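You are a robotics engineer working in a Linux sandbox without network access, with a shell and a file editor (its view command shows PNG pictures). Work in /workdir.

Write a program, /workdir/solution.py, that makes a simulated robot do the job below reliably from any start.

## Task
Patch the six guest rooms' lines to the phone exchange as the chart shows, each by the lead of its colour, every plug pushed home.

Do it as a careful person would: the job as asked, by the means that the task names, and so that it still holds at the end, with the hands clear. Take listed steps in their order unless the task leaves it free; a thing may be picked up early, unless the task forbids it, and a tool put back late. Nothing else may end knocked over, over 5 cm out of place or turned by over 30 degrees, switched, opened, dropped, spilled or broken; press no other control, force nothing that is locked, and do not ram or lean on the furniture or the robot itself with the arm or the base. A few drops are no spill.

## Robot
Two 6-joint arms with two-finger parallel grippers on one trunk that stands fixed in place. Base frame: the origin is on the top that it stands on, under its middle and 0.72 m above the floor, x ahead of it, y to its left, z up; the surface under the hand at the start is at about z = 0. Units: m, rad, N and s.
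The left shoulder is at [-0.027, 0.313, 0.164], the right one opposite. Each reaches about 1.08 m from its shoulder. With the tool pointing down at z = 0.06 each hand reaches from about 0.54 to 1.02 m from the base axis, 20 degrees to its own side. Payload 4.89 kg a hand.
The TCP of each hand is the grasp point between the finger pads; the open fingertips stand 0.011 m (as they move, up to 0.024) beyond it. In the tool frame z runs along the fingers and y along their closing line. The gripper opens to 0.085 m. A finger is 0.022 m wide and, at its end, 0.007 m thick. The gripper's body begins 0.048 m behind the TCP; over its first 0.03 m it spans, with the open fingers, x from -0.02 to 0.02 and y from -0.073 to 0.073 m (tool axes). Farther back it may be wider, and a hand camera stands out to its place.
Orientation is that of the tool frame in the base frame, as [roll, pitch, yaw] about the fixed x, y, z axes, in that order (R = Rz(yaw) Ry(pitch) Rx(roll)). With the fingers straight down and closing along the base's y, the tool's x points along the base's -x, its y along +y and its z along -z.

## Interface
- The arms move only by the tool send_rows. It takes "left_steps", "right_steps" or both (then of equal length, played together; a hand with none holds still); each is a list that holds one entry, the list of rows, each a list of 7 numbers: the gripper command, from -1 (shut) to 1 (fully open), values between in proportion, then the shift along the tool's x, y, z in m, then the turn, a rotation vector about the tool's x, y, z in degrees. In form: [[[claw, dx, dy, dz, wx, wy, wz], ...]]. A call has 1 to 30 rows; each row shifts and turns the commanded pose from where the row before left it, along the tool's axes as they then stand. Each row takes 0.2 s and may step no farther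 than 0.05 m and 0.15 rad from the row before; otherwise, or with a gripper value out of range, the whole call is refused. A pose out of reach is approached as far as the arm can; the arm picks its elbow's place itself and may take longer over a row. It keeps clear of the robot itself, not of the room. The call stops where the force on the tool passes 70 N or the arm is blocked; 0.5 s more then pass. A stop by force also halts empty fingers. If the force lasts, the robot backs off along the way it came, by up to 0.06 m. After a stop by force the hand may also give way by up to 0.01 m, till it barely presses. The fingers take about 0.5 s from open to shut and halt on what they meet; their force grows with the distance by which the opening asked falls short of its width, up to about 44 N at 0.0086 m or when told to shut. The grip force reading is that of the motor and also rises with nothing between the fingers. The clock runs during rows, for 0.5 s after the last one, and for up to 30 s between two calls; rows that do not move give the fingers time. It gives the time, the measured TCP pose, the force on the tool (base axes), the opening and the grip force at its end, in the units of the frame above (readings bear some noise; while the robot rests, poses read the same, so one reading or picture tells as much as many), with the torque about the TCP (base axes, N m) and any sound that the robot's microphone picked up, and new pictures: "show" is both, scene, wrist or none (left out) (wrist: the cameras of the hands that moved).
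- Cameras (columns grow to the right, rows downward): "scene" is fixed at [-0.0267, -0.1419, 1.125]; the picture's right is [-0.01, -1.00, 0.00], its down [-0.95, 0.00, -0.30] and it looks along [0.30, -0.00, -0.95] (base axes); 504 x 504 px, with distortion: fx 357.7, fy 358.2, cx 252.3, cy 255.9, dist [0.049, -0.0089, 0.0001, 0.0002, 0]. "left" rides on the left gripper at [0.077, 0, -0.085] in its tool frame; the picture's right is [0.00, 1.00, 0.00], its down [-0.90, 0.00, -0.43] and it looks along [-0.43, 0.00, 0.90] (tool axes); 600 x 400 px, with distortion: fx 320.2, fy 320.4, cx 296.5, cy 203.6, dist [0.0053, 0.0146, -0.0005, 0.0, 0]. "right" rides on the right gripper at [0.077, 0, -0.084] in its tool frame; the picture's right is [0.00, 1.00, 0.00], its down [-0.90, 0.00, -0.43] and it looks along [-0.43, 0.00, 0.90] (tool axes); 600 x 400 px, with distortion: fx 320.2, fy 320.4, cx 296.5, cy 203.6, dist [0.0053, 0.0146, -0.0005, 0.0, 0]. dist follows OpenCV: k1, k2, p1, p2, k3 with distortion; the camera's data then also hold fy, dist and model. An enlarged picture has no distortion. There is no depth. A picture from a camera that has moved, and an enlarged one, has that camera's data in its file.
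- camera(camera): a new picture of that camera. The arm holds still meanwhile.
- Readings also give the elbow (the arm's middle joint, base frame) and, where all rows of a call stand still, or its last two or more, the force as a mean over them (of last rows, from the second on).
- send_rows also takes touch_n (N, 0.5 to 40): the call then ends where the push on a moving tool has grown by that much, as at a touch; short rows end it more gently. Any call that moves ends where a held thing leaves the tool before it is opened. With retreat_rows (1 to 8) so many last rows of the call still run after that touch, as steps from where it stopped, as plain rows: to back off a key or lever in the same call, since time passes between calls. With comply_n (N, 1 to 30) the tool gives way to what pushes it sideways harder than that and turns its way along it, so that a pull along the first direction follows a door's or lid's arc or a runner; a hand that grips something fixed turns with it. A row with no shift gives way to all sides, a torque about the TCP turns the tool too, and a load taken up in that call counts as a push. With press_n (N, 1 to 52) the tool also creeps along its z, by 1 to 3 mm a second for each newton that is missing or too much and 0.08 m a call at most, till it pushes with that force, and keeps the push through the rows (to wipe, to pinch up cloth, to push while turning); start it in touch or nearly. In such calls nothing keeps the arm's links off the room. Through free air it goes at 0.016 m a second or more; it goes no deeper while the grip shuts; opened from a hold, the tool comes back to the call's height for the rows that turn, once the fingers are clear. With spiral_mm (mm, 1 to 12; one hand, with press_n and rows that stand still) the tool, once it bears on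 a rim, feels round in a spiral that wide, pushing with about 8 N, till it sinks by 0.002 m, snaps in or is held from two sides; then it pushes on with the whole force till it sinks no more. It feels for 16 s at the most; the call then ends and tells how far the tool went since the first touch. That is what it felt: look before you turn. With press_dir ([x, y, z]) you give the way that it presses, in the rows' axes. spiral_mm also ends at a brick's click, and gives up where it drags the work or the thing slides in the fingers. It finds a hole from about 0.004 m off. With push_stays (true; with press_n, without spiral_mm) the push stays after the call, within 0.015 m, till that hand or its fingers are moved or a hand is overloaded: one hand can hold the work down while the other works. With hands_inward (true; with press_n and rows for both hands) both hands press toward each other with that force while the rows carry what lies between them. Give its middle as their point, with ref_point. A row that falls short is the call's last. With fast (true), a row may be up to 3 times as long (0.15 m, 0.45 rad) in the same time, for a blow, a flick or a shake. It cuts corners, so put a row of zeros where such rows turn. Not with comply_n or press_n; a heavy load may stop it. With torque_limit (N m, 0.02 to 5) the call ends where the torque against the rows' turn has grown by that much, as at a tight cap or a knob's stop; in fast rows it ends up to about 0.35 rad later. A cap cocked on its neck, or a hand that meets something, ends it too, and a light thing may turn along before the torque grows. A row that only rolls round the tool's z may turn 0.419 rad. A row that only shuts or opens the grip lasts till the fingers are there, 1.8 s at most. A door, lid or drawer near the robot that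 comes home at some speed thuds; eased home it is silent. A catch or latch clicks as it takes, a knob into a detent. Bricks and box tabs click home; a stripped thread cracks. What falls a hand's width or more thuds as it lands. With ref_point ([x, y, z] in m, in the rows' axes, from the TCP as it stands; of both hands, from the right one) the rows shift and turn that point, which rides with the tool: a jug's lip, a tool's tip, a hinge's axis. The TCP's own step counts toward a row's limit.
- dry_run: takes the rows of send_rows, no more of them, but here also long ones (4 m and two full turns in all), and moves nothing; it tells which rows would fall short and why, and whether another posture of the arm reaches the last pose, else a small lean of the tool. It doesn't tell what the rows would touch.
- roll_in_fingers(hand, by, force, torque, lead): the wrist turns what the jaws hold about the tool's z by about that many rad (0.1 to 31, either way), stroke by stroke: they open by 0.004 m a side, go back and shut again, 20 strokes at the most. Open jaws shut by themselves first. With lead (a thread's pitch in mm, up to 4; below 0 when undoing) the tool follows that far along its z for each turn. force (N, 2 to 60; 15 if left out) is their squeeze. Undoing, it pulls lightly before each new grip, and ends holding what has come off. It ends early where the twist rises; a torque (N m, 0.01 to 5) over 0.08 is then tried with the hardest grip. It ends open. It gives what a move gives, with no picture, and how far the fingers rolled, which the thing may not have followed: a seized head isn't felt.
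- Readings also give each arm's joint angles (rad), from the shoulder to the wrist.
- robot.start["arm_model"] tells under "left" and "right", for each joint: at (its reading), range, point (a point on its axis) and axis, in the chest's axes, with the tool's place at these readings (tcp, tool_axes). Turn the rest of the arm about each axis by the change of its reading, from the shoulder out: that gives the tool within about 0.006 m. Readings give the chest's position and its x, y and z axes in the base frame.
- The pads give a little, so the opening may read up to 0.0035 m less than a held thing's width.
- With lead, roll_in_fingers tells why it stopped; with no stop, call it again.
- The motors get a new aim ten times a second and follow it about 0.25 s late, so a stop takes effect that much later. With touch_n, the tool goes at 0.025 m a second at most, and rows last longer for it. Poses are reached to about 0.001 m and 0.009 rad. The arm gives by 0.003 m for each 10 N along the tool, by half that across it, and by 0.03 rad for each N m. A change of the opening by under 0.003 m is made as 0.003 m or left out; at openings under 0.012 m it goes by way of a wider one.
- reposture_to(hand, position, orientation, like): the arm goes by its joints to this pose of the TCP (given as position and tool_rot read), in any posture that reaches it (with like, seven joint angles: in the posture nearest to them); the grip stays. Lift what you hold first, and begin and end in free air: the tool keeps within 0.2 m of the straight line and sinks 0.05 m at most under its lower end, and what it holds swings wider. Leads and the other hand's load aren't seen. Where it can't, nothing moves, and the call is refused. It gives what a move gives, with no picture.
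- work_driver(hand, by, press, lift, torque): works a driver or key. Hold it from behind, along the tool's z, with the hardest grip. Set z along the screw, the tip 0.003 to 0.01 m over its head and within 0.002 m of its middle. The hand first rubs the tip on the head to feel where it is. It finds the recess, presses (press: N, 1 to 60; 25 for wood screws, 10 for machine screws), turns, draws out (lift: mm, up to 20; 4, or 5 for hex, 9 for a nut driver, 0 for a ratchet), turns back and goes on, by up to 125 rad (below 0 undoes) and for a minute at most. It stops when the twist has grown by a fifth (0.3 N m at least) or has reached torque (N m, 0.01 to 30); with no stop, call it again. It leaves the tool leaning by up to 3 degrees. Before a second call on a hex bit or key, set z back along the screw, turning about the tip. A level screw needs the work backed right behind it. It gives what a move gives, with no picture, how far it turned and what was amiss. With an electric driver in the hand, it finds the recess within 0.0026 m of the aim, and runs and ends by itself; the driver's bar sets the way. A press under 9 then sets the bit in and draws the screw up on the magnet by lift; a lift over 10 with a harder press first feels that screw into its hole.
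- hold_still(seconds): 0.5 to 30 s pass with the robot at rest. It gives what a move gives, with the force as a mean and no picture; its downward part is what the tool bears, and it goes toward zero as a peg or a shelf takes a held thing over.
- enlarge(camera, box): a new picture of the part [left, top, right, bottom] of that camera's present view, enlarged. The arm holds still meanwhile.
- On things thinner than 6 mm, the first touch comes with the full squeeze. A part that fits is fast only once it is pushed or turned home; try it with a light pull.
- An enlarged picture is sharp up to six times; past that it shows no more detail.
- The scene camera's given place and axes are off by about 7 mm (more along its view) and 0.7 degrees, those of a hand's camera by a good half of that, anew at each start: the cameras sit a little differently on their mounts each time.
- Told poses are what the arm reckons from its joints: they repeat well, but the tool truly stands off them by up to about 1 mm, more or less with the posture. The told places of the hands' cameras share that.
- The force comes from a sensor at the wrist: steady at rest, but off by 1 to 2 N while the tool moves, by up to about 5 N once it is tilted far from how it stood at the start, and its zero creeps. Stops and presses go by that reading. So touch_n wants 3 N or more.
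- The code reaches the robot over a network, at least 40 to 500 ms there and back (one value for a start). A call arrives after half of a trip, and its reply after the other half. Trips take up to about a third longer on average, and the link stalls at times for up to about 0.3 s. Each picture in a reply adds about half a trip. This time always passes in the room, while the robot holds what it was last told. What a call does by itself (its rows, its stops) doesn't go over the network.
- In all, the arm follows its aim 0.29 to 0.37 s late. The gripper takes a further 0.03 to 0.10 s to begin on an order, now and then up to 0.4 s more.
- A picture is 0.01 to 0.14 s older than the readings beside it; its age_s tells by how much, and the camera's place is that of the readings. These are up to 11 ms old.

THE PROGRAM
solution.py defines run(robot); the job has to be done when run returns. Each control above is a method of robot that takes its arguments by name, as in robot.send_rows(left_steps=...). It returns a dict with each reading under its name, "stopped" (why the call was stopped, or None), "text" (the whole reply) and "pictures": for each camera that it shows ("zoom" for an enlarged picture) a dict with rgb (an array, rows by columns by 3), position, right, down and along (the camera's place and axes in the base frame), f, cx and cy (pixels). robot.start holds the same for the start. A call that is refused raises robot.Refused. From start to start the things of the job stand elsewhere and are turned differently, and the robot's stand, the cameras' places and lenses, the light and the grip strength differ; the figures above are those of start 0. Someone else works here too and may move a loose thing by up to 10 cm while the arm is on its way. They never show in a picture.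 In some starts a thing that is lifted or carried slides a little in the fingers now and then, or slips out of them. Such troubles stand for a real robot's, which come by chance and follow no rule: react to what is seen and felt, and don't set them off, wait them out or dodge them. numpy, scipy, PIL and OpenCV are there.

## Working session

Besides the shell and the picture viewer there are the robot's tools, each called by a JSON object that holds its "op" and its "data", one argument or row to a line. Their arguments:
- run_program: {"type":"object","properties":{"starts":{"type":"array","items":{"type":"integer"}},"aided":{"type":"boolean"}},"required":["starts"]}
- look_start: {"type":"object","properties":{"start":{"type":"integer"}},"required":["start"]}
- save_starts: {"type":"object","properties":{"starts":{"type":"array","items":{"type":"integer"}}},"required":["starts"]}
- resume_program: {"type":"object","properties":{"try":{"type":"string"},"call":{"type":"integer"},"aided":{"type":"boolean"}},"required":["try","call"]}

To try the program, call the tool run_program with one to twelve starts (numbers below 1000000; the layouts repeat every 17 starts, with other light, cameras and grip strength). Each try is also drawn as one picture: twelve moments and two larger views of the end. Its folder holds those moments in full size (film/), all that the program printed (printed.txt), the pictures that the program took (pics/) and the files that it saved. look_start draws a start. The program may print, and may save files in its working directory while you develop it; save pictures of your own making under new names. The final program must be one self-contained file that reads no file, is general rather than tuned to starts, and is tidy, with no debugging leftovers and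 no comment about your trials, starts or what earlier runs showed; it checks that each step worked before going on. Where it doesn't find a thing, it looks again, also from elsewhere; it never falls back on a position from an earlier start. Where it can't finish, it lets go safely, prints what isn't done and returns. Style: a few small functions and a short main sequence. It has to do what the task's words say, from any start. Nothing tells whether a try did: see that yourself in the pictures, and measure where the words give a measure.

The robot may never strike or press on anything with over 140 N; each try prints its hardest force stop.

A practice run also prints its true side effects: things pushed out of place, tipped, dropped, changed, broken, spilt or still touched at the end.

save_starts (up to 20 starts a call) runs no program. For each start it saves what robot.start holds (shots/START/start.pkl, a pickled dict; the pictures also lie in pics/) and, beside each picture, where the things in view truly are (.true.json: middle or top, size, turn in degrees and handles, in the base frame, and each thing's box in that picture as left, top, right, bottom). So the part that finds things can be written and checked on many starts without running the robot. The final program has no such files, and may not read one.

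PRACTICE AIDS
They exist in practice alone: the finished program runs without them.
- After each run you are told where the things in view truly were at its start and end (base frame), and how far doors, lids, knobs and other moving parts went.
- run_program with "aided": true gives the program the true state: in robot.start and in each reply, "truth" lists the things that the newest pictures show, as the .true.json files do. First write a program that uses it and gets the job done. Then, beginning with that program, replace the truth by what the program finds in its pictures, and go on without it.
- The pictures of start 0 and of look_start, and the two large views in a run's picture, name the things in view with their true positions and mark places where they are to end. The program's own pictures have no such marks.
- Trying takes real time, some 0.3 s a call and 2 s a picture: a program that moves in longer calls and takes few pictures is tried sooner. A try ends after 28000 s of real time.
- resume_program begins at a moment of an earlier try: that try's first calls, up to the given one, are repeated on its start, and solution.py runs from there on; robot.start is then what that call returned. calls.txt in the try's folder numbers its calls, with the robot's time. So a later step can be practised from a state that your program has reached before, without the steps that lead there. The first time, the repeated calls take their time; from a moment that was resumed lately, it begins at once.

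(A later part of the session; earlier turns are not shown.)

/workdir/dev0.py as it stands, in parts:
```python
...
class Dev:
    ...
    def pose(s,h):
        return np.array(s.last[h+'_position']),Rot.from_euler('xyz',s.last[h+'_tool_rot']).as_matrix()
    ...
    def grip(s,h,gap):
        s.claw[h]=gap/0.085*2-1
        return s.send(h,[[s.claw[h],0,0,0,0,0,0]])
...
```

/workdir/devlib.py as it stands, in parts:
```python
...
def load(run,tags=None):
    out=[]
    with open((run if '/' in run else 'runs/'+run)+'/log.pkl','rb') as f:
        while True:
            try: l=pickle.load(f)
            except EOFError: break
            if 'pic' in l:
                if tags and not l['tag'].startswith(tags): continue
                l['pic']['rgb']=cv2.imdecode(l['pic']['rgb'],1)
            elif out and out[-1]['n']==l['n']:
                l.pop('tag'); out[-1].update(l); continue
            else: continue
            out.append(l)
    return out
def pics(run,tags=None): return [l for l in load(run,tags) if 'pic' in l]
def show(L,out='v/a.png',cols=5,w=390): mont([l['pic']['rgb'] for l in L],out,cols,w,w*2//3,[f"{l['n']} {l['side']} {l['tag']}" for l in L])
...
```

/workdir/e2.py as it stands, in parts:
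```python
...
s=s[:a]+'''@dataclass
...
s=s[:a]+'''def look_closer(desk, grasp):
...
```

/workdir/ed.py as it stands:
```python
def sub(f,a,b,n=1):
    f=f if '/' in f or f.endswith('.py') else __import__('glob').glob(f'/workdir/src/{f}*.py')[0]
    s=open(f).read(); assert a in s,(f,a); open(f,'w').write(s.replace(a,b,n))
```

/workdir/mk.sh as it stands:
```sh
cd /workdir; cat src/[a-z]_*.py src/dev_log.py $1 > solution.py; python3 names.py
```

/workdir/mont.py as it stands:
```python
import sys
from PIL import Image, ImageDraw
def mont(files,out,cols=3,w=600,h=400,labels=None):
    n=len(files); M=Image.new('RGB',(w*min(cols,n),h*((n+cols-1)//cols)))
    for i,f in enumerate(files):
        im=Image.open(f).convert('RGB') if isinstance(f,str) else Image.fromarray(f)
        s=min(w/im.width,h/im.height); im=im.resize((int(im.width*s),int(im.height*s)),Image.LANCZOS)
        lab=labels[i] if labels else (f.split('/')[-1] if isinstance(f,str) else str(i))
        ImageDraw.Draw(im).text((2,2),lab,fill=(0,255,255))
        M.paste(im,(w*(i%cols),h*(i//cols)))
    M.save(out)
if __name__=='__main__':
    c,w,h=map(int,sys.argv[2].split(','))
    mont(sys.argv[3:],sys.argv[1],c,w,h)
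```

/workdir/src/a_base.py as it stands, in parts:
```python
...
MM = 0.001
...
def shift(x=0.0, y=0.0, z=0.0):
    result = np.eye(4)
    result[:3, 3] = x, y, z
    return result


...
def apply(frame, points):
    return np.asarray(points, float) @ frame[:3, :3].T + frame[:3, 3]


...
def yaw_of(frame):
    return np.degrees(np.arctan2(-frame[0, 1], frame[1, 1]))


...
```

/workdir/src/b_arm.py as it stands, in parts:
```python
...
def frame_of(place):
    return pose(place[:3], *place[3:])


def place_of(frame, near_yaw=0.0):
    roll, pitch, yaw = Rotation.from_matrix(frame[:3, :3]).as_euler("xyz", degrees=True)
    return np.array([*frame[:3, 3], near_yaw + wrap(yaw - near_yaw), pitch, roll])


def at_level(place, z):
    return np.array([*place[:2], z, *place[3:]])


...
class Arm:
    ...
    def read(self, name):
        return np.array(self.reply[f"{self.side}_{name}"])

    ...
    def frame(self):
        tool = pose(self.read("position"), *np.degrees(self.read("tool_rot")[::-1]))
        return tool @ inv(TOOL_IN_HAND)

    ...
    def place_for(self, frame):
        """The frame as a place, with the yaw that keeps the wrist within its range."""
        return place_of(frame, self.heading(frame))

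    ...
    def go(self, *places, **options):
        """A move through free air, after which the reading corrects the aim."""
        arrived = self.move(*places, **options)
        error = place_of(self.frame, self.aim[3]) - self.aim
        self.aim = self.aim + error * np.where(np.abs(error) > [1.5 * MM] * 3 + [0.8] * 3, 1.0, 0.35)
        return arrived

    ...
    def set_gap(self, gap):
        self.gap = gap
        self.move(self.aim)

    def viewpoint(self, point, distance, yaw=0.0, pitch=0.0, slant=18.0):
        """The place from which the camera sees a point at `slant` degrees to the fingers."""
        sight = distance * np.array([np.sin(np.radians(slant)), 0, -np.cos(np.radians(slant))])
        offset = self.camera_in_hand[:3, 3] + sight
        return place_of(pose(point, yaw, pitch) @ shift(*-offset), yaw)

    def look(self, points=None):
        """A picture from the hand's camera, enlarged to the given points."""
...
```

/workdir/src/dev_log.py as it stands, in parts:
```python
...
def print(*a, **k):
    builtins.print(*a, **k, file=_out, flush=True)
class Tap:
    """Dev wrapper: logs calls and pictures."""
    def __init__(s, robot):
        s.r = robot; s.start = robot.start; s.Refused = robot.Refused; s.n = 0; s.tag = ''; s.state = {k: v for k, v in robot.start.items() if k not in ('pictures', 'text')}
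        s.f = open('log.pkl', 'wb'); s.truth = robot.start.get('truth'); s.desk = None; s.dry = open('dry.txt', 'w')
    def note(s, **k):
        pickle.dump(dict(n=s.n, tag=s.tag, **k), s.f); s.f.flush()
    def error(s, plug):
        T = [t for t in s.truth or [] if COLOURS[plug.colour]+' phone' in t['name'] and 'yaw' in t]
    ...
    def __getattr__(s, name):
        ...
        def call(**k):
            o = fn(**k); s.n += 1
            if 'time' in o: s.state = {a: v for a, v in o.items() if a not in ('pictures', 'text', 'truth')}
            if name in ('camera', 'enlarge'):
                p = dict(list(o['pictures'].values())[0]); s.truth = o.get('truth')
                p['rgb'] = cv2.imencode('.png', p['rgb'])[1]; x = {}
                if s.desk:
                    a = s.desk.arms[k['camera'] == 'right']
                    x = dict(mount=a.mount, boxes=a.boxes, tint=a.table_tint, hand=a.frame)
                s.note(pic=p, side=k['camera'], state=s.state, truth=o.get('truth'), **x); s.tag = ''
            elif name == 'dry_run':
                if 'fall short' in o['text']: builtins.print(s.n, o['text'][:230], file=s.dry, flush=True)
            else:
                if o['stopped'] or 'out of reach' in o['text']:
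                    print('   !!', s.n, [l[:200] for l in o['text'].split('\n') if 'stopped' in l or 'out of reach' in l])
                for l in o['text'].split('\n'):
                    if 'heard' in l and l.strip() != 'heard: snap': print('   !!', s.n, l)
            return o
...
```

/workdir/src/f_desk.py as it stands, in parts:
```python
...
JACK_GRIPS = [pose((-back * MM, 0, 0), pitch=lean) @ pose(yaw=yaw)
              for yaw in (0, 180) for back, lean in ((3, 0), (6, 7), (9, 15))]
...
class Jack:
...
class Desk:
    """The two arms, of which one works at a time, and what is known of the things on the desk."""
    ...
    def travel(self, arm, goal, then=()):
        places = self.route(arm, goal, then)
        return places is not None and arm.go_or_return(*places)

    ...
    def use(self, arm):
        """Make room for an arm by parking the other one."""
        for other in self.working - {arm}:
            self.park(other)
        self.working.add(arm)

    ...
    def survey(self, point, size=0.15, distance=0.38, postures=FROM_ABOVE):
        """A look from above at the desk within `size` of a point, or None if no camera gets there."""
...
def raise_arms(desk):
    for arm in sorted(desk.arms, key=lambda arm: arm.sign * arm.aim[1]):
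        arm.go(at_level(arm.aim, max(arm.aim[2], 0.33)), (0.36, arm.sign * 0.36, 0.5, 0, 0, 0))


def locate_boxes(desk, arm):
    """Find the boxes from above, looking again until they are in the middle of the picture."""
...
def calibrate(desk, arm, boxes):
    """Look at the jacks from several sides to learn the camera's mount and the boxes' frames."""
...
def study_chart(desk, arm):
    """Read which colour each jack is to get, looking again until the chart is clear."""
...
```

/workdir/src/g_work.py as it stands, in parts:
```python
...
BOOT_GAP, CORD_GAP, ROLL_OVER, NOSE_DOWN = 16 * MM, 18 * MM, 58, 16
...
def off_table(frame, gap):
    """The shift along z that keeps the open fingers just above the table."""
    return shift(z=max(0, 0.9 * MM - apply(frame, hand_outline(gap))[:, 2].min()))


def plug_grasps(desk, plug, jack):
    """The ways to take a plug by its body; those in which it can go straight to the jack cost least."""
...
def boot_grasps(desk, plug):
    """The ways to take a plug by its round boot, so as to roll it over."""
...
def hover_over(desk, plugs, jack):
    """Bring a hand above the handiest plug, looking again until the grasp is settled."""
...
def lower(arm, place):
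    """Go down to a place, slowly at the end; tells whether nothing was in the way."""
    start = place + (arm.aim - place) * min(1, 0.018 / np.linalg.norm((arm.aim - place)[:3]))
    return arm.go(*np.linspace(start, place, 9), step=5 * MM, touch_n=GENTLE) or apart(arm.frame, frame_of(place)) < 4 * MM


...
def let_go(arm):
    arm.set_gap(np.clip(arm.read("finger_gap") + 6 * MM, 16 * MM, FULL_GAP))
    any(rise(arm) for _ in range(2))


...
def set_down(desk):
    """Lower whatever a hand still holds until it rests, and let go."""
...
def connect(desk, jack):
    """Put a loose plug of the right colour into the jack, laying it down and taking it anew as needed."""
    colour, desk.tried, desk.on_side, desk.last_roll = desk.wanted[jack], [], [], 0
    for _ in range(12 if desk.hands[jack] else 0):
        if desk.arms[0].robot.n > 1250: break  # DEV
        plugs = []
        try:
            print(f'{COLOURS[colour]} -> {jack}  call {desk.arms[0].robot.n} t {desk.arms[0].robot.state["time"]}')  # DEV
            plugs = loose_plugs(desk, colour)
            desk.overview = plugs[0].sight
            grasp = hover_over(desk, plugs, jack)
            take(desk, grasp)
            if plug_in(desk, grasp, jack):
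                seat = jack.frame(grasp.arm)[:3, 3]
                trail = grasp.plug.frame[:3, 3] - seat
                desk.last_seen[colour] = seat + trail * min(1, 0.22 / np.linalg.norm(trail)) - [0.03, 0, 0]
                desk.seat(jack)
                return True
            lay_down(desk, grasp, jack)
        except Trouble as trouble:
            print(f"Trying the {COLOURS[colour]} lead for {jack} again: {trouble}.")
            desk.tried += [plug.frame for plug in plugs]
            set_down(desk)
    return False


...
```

View /workdir/v/a.png

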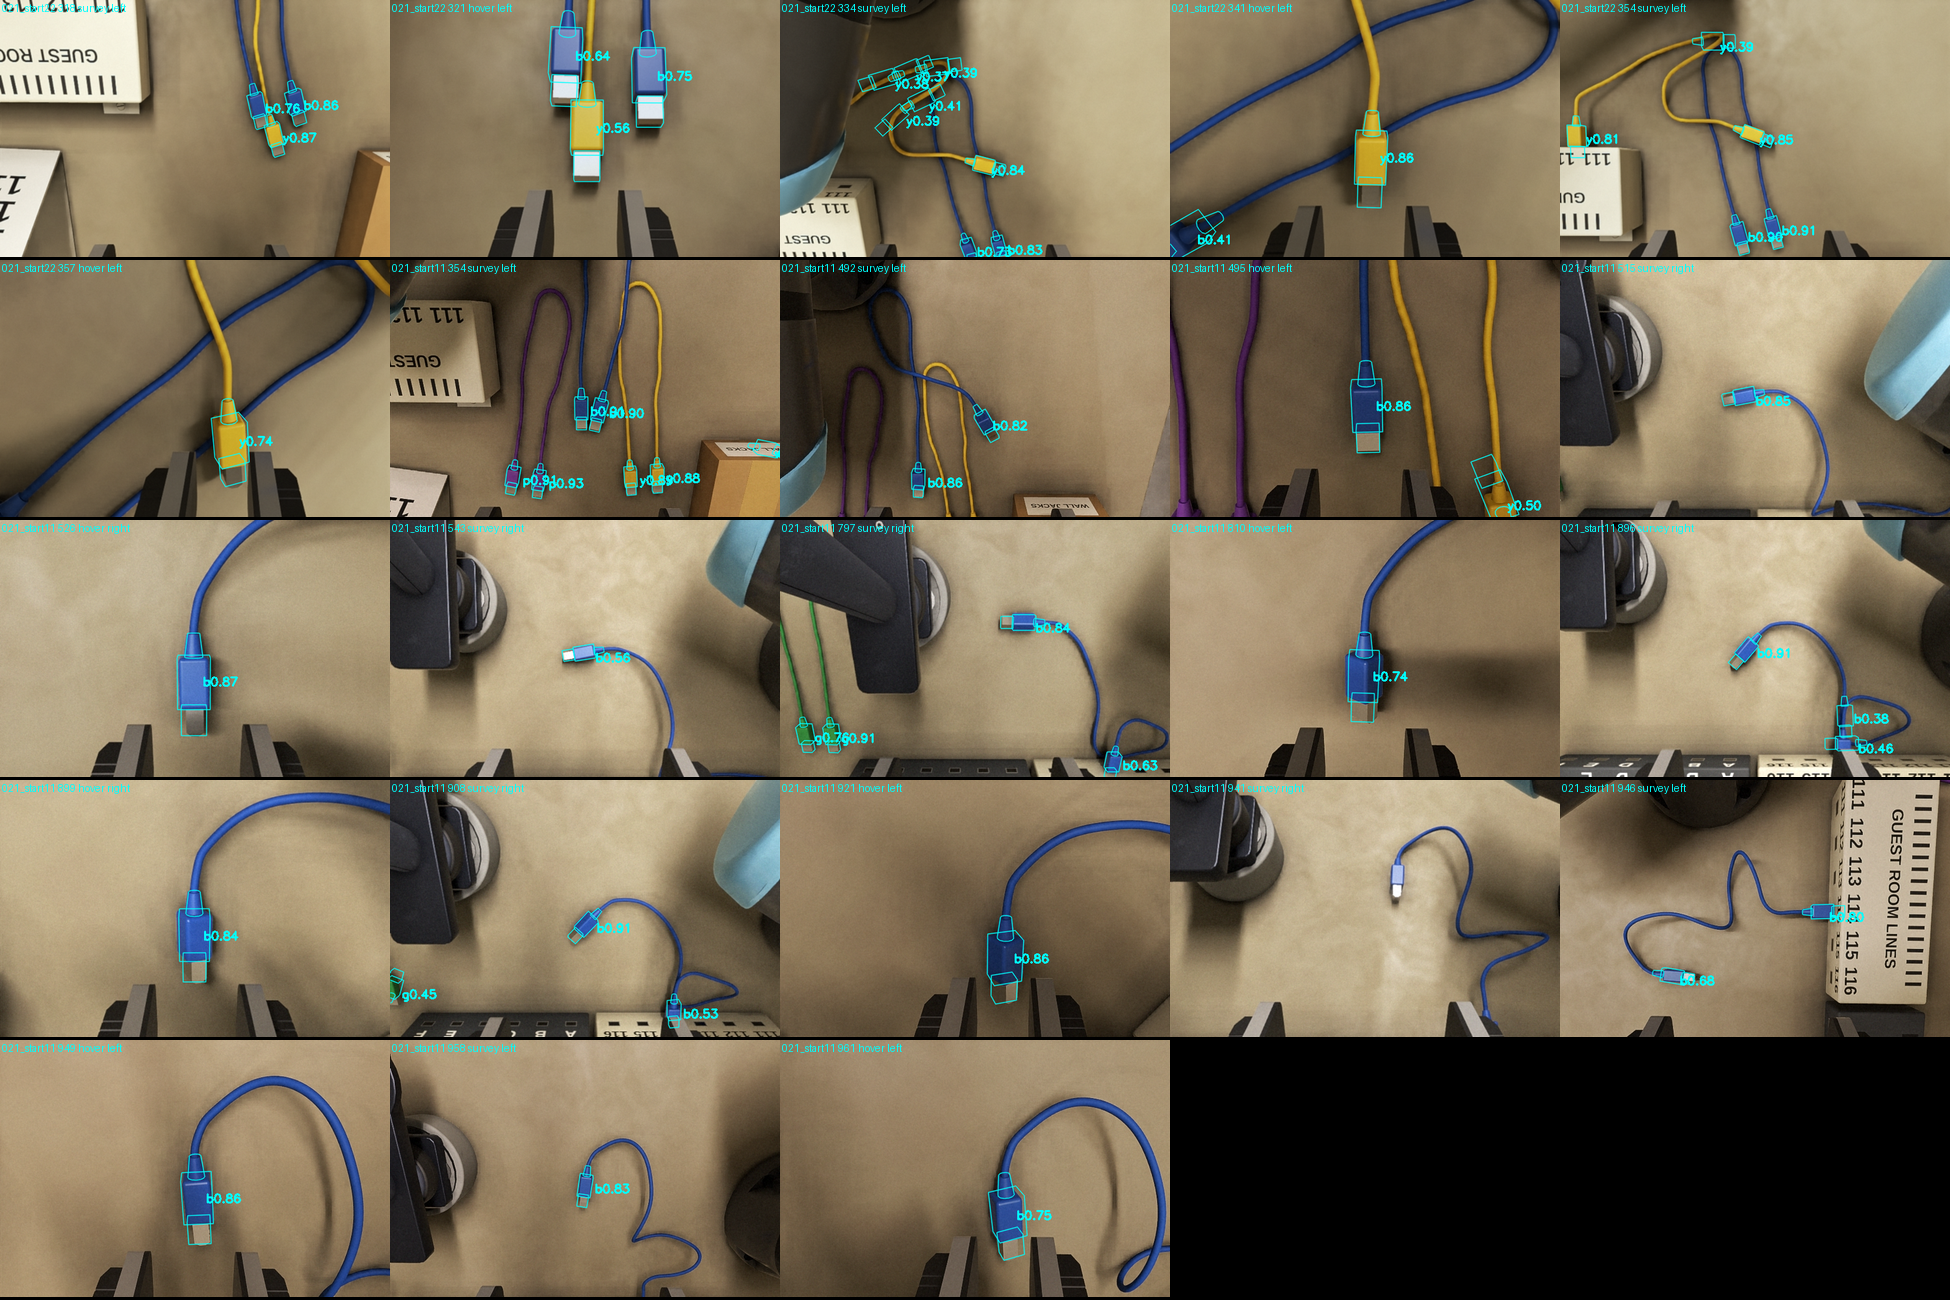

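```bash
cd /workdir && cp -r src src_v5 && cat > e4.py <<'E'
from ed import sub
sub('src/dev_log.py',"""        pickle.dump(dict(n=s.n, tag=s.tag, **k), s.f); s.f.flush()
""","""        if s.f.tell() > 30e6 and 'pic' in k: s.f = open(f'log{s.n:05d}.pkl', 'wb')
        pickle.dump(dict(n=s.n, tag=s.tag, **k), s.f); s.f.flush()
""")
sub('src/dev_log.py',"s.n = 0;","s.n = s.moves = 0;")
sub('src/dev_log.py',"o = fn(**k); s.n += 1","o = fn(**k); s.n += 1; s.moves += name != 'dry_run'")
sub('g_','robot.n > 1250','robot.moves > 650',2)
sub('devlib.py',"""    with open((run if '/' in run else 'runs/'+run)+'/log.pkl','rb') as f:
""","""    for name in sorted(glob.glob((run if '/' in run else 'runs/'+run)+'/log*.pkl')):
        f=open(name,'rb')
""")
E
PYTHONPATH=. python3 e4.py; cat > src/x_lift.py.txt <<'E'


_grasps = grasps
MODE = ['body']
def grasps(desk, plugs, jack):
    gen = (lambda p: boot_grasps(desk, p)) if MODE[0] == 'boot' else (lambda p: plug_grasps(desk, p, jack))
    return [g for p in plugs for g in gen(p) if g.arm.side == 'left' and np.isfinite(g.cost) and g.grip[1, 1] > 0]
def run(robot):
    robot = Tap(robot)
    desk = Desk(robot); robot.desk = desk
    arm, right = desk.arms
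    raise_arms(desk); desk.use(arm)
    calibrate(desk, arm, locate_boxes(desk, arm)); study_chart(desk, arm)
    right.boxes = arm.boxes
    jack = Jack(0, 1); desk.hands[jack] = [(arm, JACK_GRIPS[0])]
    last = apply(desk.middle, (0.08, 0.55, 0))
    seq = [('body', .03, 10), ('body', .055, 10), ('body', .085, 0), ('body', .085, 25), ('body', .15, 0), ('body', .25, 0), ('body', .25, 25), ('boot', .25, 0), ('boot', .25, 0), None]
    for i, step in enumerate(seq):
        try:
            desk.tried = []
            sight = desk.survey(last if i else last - [0, .12, 0]); desk.overview = sight
            plugs = sorted([p for p in sight.plugs if p.colour == 1 and p.score > .5], key=lambda p: np.linalg.norm(p.frame[:3, 3] - last))[:1]
            last = plugs[0].frame[:3, 3]
            t = min([t for t in robot.truth if 'yellow phone' in t['name']], key=lambda t: np.linalg.norm(t['centre'] - last))
            print(f'yellow -> {step} call {robot.n} state', t['centre'], t.get('yaw'), t.get('tilt'), t.get('foot_top_z'), [t['top_z'] for t in robot.truth if 'yellow patch' in t['name']])
            yaw = yaw_of(plugs[0].frame)
            if any(desk.travel(arm, arm.place_for(frame_of(arm.viewpoint(apply(plugs[0].frame, (-.04, 0, 0)), .25, yaw + s, -30, 35)))) for s in (-90, 90)):
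                robot.tag = 'side'; arm.look(apply(plugs[0].frame, [(-.14, 0, 0), (.04, 0, 0.02)]))
            if step is None: break
            MODE[0], h, wait = step
            grasp = hover_over(desk, plugs, jack)
            place = place_of(grasp.frame, arm.aim[3])
            lower(arm, place); arm.set_gap(0); print('  took', arm.read('finger_gap'))
            if grasp.rolls:
                level = place_of(grasp.plug.frame @ grasp.grip, place[3])
                f = grasp.plug.frame @ pose(pitch=NOSE_DOWN, roll=grasp.rolls[0]) @ grasp.grip
                place = place_of(shift(z=MM) @ off_table(f, BOOT_GAP) @ f, place[3])
                arm.go(at_level(level, .03), at_level(level, h), at_level(level, .07), at_level(place, .07), step=.02)
            else:
                arm.go(at_level(place, h), step=.02)
            if wait: robot.hold_still(seconds=wait)
            lower(arm, place); let_go(arm)
            if grasp.rolls: arm.go(at_level(level, .1))
        except (Trouble, IndexError) as trouble:
            print('T:', trouble); set_down(desk)
E
sh mk.sh src/x_lift.py.txt
```

```text
(no output)
```

{"op": "run_program", "data": {
  "starts": [0,13,2],
  "aided": true
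}}

```text
start 0: the program ran to its end; ended at 495 s after 219 calls; force stops 0; side effects: none; picture: runs/022_start0/film.png
truly, at the start (base frame, m): red patch lead middle [0.367, -0.47, 0.003]; red phone plug middle [0.491, -0.455, 0.007], turned -94.0 degrees; red phone plug middle [0.489, -0.489, 0.007], turned -94.0 degrees; yellow patch lead middle [0.204, 0.278, 0.003]; yellow phone plug middle [0.317, 0.334, 0.007], turned -72.0 degrees; yellow phone plug middle [0.327, 0.301, 0.007], turned -72.0 degrees; green patch lead middle [0.234, -0.487, 0.003]; green phone plug middle [0.343, -0.423, 0.007], turned -72.0 degrees; green phone plug middle [0.356, -0.455, 0.007], turned -67.0 degrees; blue patch lead middle [0.371, 0.198, 0.003]; blue phone plug middle [0.475, 0.265, 0.007], turned -58.0 degrees; blue phone plug middle [0.493, 0.236, 0.007], turned -58.0 degrees; white patch lead middle [0.22, -0.561, 0.004]; white phone plug middle [0.338, -0.614, 0.007], turned -122.0 degrees; white phone plug middle [0.314, -0.639, 0.007], turned -116.0 degrees; purple patch lead middle [0.186, 0.111, 0.003]
truly, at the end (base frame, m): red patch lead middle [0.367, -0.47, 0.003]; red phone plug middle [0.491, -0.455, 0.007], turned -94.0 degrees; red phone plug middle [0.489, -0.489, 0.007], turned -94.0 degrees; yellow patch lead middle [0.216, 0.349, 0.004]; yellow phone plug middle [0.337, 0.335, 0.008], turned 86.0 degrees; yellow phone plug middle [0.336, 0.314, 0.007], turned 70.0 degrees; green patch lead middle [0.234, -0.487, 0.003]; green phone plug middle [0.343, -0.423, 0.007], turned -72.0 degrees; green phone plug middle [0.356, -0.455, 0.007], turned -67.0 degrees; blue patch lead middle [0.371, 0.198, 0.003]; blue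 phone plug middle [0.475, 0.265, 0.007], turned -58.0 degrees; blue phone plug middle [0.493, 0.236, 0.007], turned -58.0 degrees; white patch lead middle [0.22, -0.561, 0.004]; white phone plug middle [0.338, -0.614, 0.007], turned -122.0 degrees; white phone plug middle [0.314, -0.639, 0.007], turned -116.0 degrees; purple patch lead middle [0.186, 0.111, 0.003]

start 13: the program ran to its end; ended at 421 s after 200 calls; force stops 0; side effects: phones stock0 is still touched; picture: runs/022_start13/film.png
truly, at the start (base frame, m): red patch lead middle [0.352, -0.294, 0.008]; red phone plug middle [0.47, -0.257, 0.007], turned -80.0 degrees; red phone plug middle [0.476, -0.29, 0.007], turned -80.0 degrees; yellow patch lead middle [0.248, 0.503, 0.003]; yellow phone plug middle [0.373, 0.488, 0.007], turned -105.0 degrees; yellow phone plug middle [0.365, 0.455, 0.007], turned -105.0 degrees; green patch lead middle [0.252, -0.292, 0.003]; blue patch lead middle [0.389, 0.316, 0.003]; blue phone plug middle [0.515, 0.319, 0.007], turned -96.0 degrees; blue phone plug middle [0.511, 0.285, 0.007], turned -96.0 degrees; white patch lead middle [0.34, -0.356, 0.003]; white phone plug middle [0.464, -0.337, 0.007], turned -89.0 degrees; white phone plug middle [0.465, -0.371, 0.007], turned -89.0 degrees; purple patch lead middle [0.218, 0.281, 0.003]; purple phone plug middle [0.339, 0.313, 0.007], turned -83.0 degrees; purple phone plug middle [0.344, 0.28, 0.007], turned -83.0 degrees
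truly, at the end (base frame, m): red patch lead middle [0.352, -0.294, 0.008]; red phone plug middle [0.47, -0.257, 0.007], turned -80.0 degrees; red phone plug middle [0.476, -0.29, 0.007], turned -80.0 degrees; yellow patch lead middle [0.339, 0.571, 0.003]; yellow phone plug middle [0.393, 0.459, 0.007], turned -163.0 degrees; yellow phone plug middle [0.365, 0.448, 0.007], turned -161.0 degrees; green patch lead middle [0.252, -0.292, 0.003]; green phone plug middle [0.377, -0.281, 0.007], turned -93.0 degrees; green phone plug middle [0.375, -0.315, 0.007], turned -93.0 degrees; blue patch lead middle [0.389, 0.316, 0.003]; blue phone plug middle [0.515, 0.319, 0.007], turned -96.0 degrees; blue phone plug middle [0.511, 0.285, 0.007], turned -96.0 degrees; white patch lead middle [0.34, -0.356, 0.003]; white phone plug middle [0.464, -0.337, 0.007], turned -89.0 degrees; white phone plug middle [0.465, -0.371, 0.007], turned -89.0 degrees; purple patch lead middle [0.218, 0.281, 0.003]

start 2: the program ran to its end; ended at 398 s after 164 calls; force stops 0; side effects: none; picture: runs/022_start2/film.png
truly, at the start (base frame, m): red patch lead middle [0.343, -0.238, 0.003]; red phone plug middle [0.463, -0.274, 0.007], turned -115.0 degrees; red phone plug middle [0.449, -0.305, 0.007], turned -115.0 degrees; yellow patch lead middle [0.399, 0.466, 0.003]; yellow phone plug middle [0.517, 0.489, 0.007], turned -75.0 degrees; yellow phone plug middle [0.526, 0.456, 0.007], turned -75.0 degrees; green patch lead middle [0.363, -0.203, 0.005]; green phone plug middle [0.474, -0.161, 0.007], turned -124.0 degrees; green phone plug middle [0.455, -0.189, 0.007], turned -124.0 degrees; blue patch lead middle [0.33, 0.385, 0.003]; blue phone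 plug middle [0.438, 0.434, 0.007], turned -57.0 degrees; blue phone plug middle [0.456, 0.405, 0.007], turned -57.0 degrees; white patch lead middle [0.235, -0.326, 0.003]; white phone plug middle [0.357, -0.359, 0.007], turned -113.0 degrees; white phone plug middle [0.344, -0.39, 0.007], turned -113.0 degrees; purple patch lead middle [0.258, 0.333, 0.003]
truly, at the end (base frame, m): red patch lead middle [0.343, -0.238, 0.003]; red phone plug middle [0.463, -0.274, 0.007], turned -115.0 degrees; red phone plug middle [0.449, -0.305, 0.007], turned -115.0 degrees; yellow patch lead middle [0.417, 0.49, 0.003]; yellow phone plug middle [0.538, 0.482, 0.007], turned -90.0 degrees; yellow phone plug middle [0.54, 0.458, 0.007], turned -86.0 degrees; green patch lead middle [0.363, -0.203, 0.005]; green phone plug middle [0.474, -0.161, 0.007], turned -124.0 degrees; green phone plug middle [0.455, -0.189, 0.007], turned -124.0 degrees; blue patch lead middle [0.33, 0.385, 0.003]; blue phone plug middle [0.438, 0.434, 0.007], turned -57.0 degrees; blue phone plug middle [0.456, 0.405, 0.007], turned -57.0 degrees; white patch lead middle [0.235, -0.326, 0.003]; white phone plug middle [0.357, -0.359, 0.007], turned -113.0 degrees; white phone plug middle [0.344, -0.39, 0.007], turned -113.0 degrees; purple patch lead middle [0.258, 0.333, 0.003]
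```

```bash
cd /workdir; python3 lg.py 22 -a | cut -c1-250; python3 - <<'E'
from devlib import *
L=[l for r in ('022_start0','022_start13') for l in pics(r,('side',))]
show(L,cols=5,w=390)
E
```

```text
== runs/022_start0
   !! 9 ['left hand out of reach, approached as far as the arm can: row 2 (row 2: the arm would meet the other arm; short by 0.014 m and 0.0 rad)']
yellow>('body', 0.03, 10)@42 state [0.317, 0.334, 0.007] -72.0 90 [0.0, 0.014] [0.007] | left direct 0.92 [-3 484 7] [17 0 0] 0.02 true [0.1 -0 -0 ] 90 | took 0.0152
yellow>('body', 0.055, 10)@60 state [0.317, 0.334, 0.007] -73.0 90 [0.0, 0.014] [0.007] | left direct 0.94 [-3 484 7] [17 0 0] 0.02 true [0.4 -0.4 -0 ] 90 | took 0.0147
yellow>('body', 0.085, 0)@78 state [0.317, 0.334, 0.007] -73.0 90 [0.0, 0.014] [0.007] | left direct 0.92 [-3 485 7] [17 0 0] 0.02 true [-0.1 -0.7 -0 ] 90 | took 0.0152
yellow>('body', 0.085, 25)@95 state [0.317, 0.334, 0.007] -75.0 90 [0.0, 0.014] [0.007] | left direct 0.92 [-4 485 7] [15 0 0] 0.02 true [0.4 -1 -0 ] 90 | took 0.0147
yellow>('body', 0.15, 0)@113 state [0.317, 0.335, 0.007] -77.0 90 [0.0, 0.014] [0.007] | left direct 0.92 [-3 486 7] [13 0 0] 0.02 true [-0.4 0 -0 ] 90 | took 0.0147
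yellow>('body', 0.25, 0)@131 state [0.318, 0.335, 0.007] -81.0 90 [0.0, 0.014] [0.007] | left direct 0.91 [-2 487 7] [9 0 0] 0.02 true [-0.2 -0.5 -0 ] 90 | took 0.0147
yellow>('body', 0.25, 25)@149 state [0.32, 0.336, 0.007] -87.0 90 [0.0, 0.014] [0.007] | left direct 0.92 [0 488 7] [4 0 0] 0.02 true [-0.7 -0.4 -0 ] 90 | took 0.0147
yellow>('boot', 0.25, 0)@168 state [0.322, 0.336, 0.007] -92.0 90 [0.0, 0.014] [0.007] | left boot 0.86 [-20 490 8] [-2 0 20] 0.016 true [-0.3 -0.7 -0 ] 90 | took 0.0073
yellow>('boot', 0.25, 0)@191 state [0.333, 0.335, 0.008] -153.0 90 [0.0, 0.015] [0.075] | left boot 0.82 [-9 490 8] [-6 0 20] 0.016 true [-0.7 0.4 1 ] 90 | took 0.0068
yellow>None@216 state [0.337, 0.335, 0.008] 86.0 95 [-0.001, 0.017] [0.009]
== runs/022_start2
yellow>('body', 0.03, 10)@40 state [0.517, 0.489, 0.007] -75.0 90 [0.0, 0.014] [0.007] | left direct 0.85 [199 438 7] [17 0 10] 0.02 true [-0.1 -1 -0 ] 90 | !! 46 touch | took 0.0155 | !! 50 touch 
yellow>('body', 0.055, 10)@55 state [0.516, 0.49, 0.007] -73.0 90 [0.0, 0.014] [0.007] | left relay 0.89 [202 439 11] [14 -25 11] 0.02 true [-1.2 -1.1 -0 ] 90 | took 0.0152
yellow>('body', 0.085, 0)@70 state [0.517, 0.491, 0.007] -72.0 90 [0.0, 0.014] [0.007] | left relay 0.89 [203 440 11] [14 -25 11] 0.02 true [-0.4 -1 -0 ] 90 | took 0.0152
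yellow>('body', 0.085, 25)@84 state [0.518, 0.492, 0.007] -73.0 90 [0.0, 0.014] [0.007] | left relay 0.89 [203 441 11] [12 -25 11] 0.02 true [-0 -0.6 -0 ] 90 | took 0.0152 | !! 94 touch 
yellow>('body', 0.15, 0)@99 state [0.518, 0.492, 0.007] -76.0 90 [0.0, 0.014] [0.007] | left relay 0.89 [204 441 11] [10 -25 11] 0.02 true [-1 -0.2 -0 ] 90 | took 0.0152 | !! 109 touch 
yellow>('body', 0.25, 0)@114 state [0.519, 0.493, 0.007] -77.0 90 [0.0, 0.014] [0.007] | left relay 0.86 [205 442 11] [10 -25 11] 0.02 true [-0.4 -0.7 -0 ] 90 | took 0.0152 | !! 124 touch 
yellow>('body', 0.25, 25)@129 state [0.521, 0.494, 0.007] -79.0 90 [0.0, 0.014] [0.007] | left relay 0.92 [208 443 9] [13 0 20] 0.02 true [-1.2 -0.7 -0 ] 90 | took 0.0161
yellow>('boot', 0.25, 0)@145 state [0.523, 0.494, 0.007] -81.0 90 [0.0, 0.014] [0.007] | left boot 0.82 [184 439 8] [11 0 20] 0.016 true [-0.8 -1.2 -0 ] 90 | took 0.0077 | !! 155 touch 
yellow>('boot', 0.25, 0)@161 state [0.538, 0.482, 0.007] -90.0 90 [0.0, 0.014] [0.007] | T: no hand fits around the lead
yellow>None@164 state [0.538, 0.482, 0.007] -90.0 90 [0.0, 0.014] [0.007]
== runs/022_start13
yellow>('body', 0.03, 10)@38 state [0.373, 0.488, 0.007] -105.0 90 [0.0, 0.014] [0.007] | left direct 0.94 [61 493 7] [-15 0 0] 0.02 true [-0.5 -0.1 -0 ] 90 | took 0.0147
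yellow>('body', 0.055, 10)@56 state [0.373, 0.488, 0.007] -105.0 90 [0.0, 0.014] [0.007] | left direct 0.94 [61 493 7] [-15 0 0] 0.02 true [-0.2 -0.6 -0 ] 90 | took 0.0147
yellow>('body', 0.085, 0)@74 state [0.373, 0.489, 0.007] -106.0 90 [0.0, 0.014] [0.007] | left direct 0.93 [61 493 7] [-15 0 0] 0.02 true [-0.2 0.1 -0 ] 90 | took 0.0147
yellow>('body', 0.085, 25)@91 state [0.374, 0.489, 0.007] -107.0 90 [0.0, 0.014] [0.007] | left direct 0.93 [62 493 7] [-17 0 0] 0.02 true [-0.2 0.3 -0 ] 90 | took 0.0147
yellow>('body', 0.15, 0)@109 state [0.375, 0.489, 0.007] -109.0 90 [0.0, 0.014] [0.007] | left direct 0.93 [63 494 7] [-19 0 0] 0.02 true [-0.7 0.3 -0 ] 90 | took 0.0147
yellow>('body', 0.25, 0)@127 state [0.376, 0.489, 0.007] -113.0 90 [0.0, 0.014] [0.007] | left direct 0.93 [64 494 7] [-24 0 0] 0.02 true [-0.3 0.2 -0 ] 90 | took 0.0152
yellow>('body', 0.25, 25)@146 state [0.378, 0.488, 0.007] -121.0 90 [0.0, 0.014] [0.007] | left direct 0.93 [66 494 7] [-30 0 0] 0.02 true [-0.4 0.6 -0 ] 90 | took 0.0147 | !! 157 touch 
yellow>('boot', 0.25, 0)@162 state [0.38, 0.486, 0.007] -128.0 90 [0.0, 0.014] [0.007] | left boot 0.87 [52 508 8] [-39 -0 -20] 0.016 true [-0 -0 -0] 90 | took 0.0071 | !! 174 ["left hand out of reach, approached as far as the arm can: row 30 (row 30
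yellow>('boot', 0.25, 0)@181 state [0.388, 0.472, 0.007] -144.0 90 [0.0, 0.014] [0.007] | left boot 0.88 [66 499 8] [-56 0 -20] 0.016 true [0.2 0.6 -0 ] 90 | took 0.0071 | !! 189 ["left hand out of reach, approached as far as the arm can: row 29 (row
yellow>None@196 state [0.393, 0.459, 0.007] -163.0 90 [0.0, 0.014] [0.007]
```

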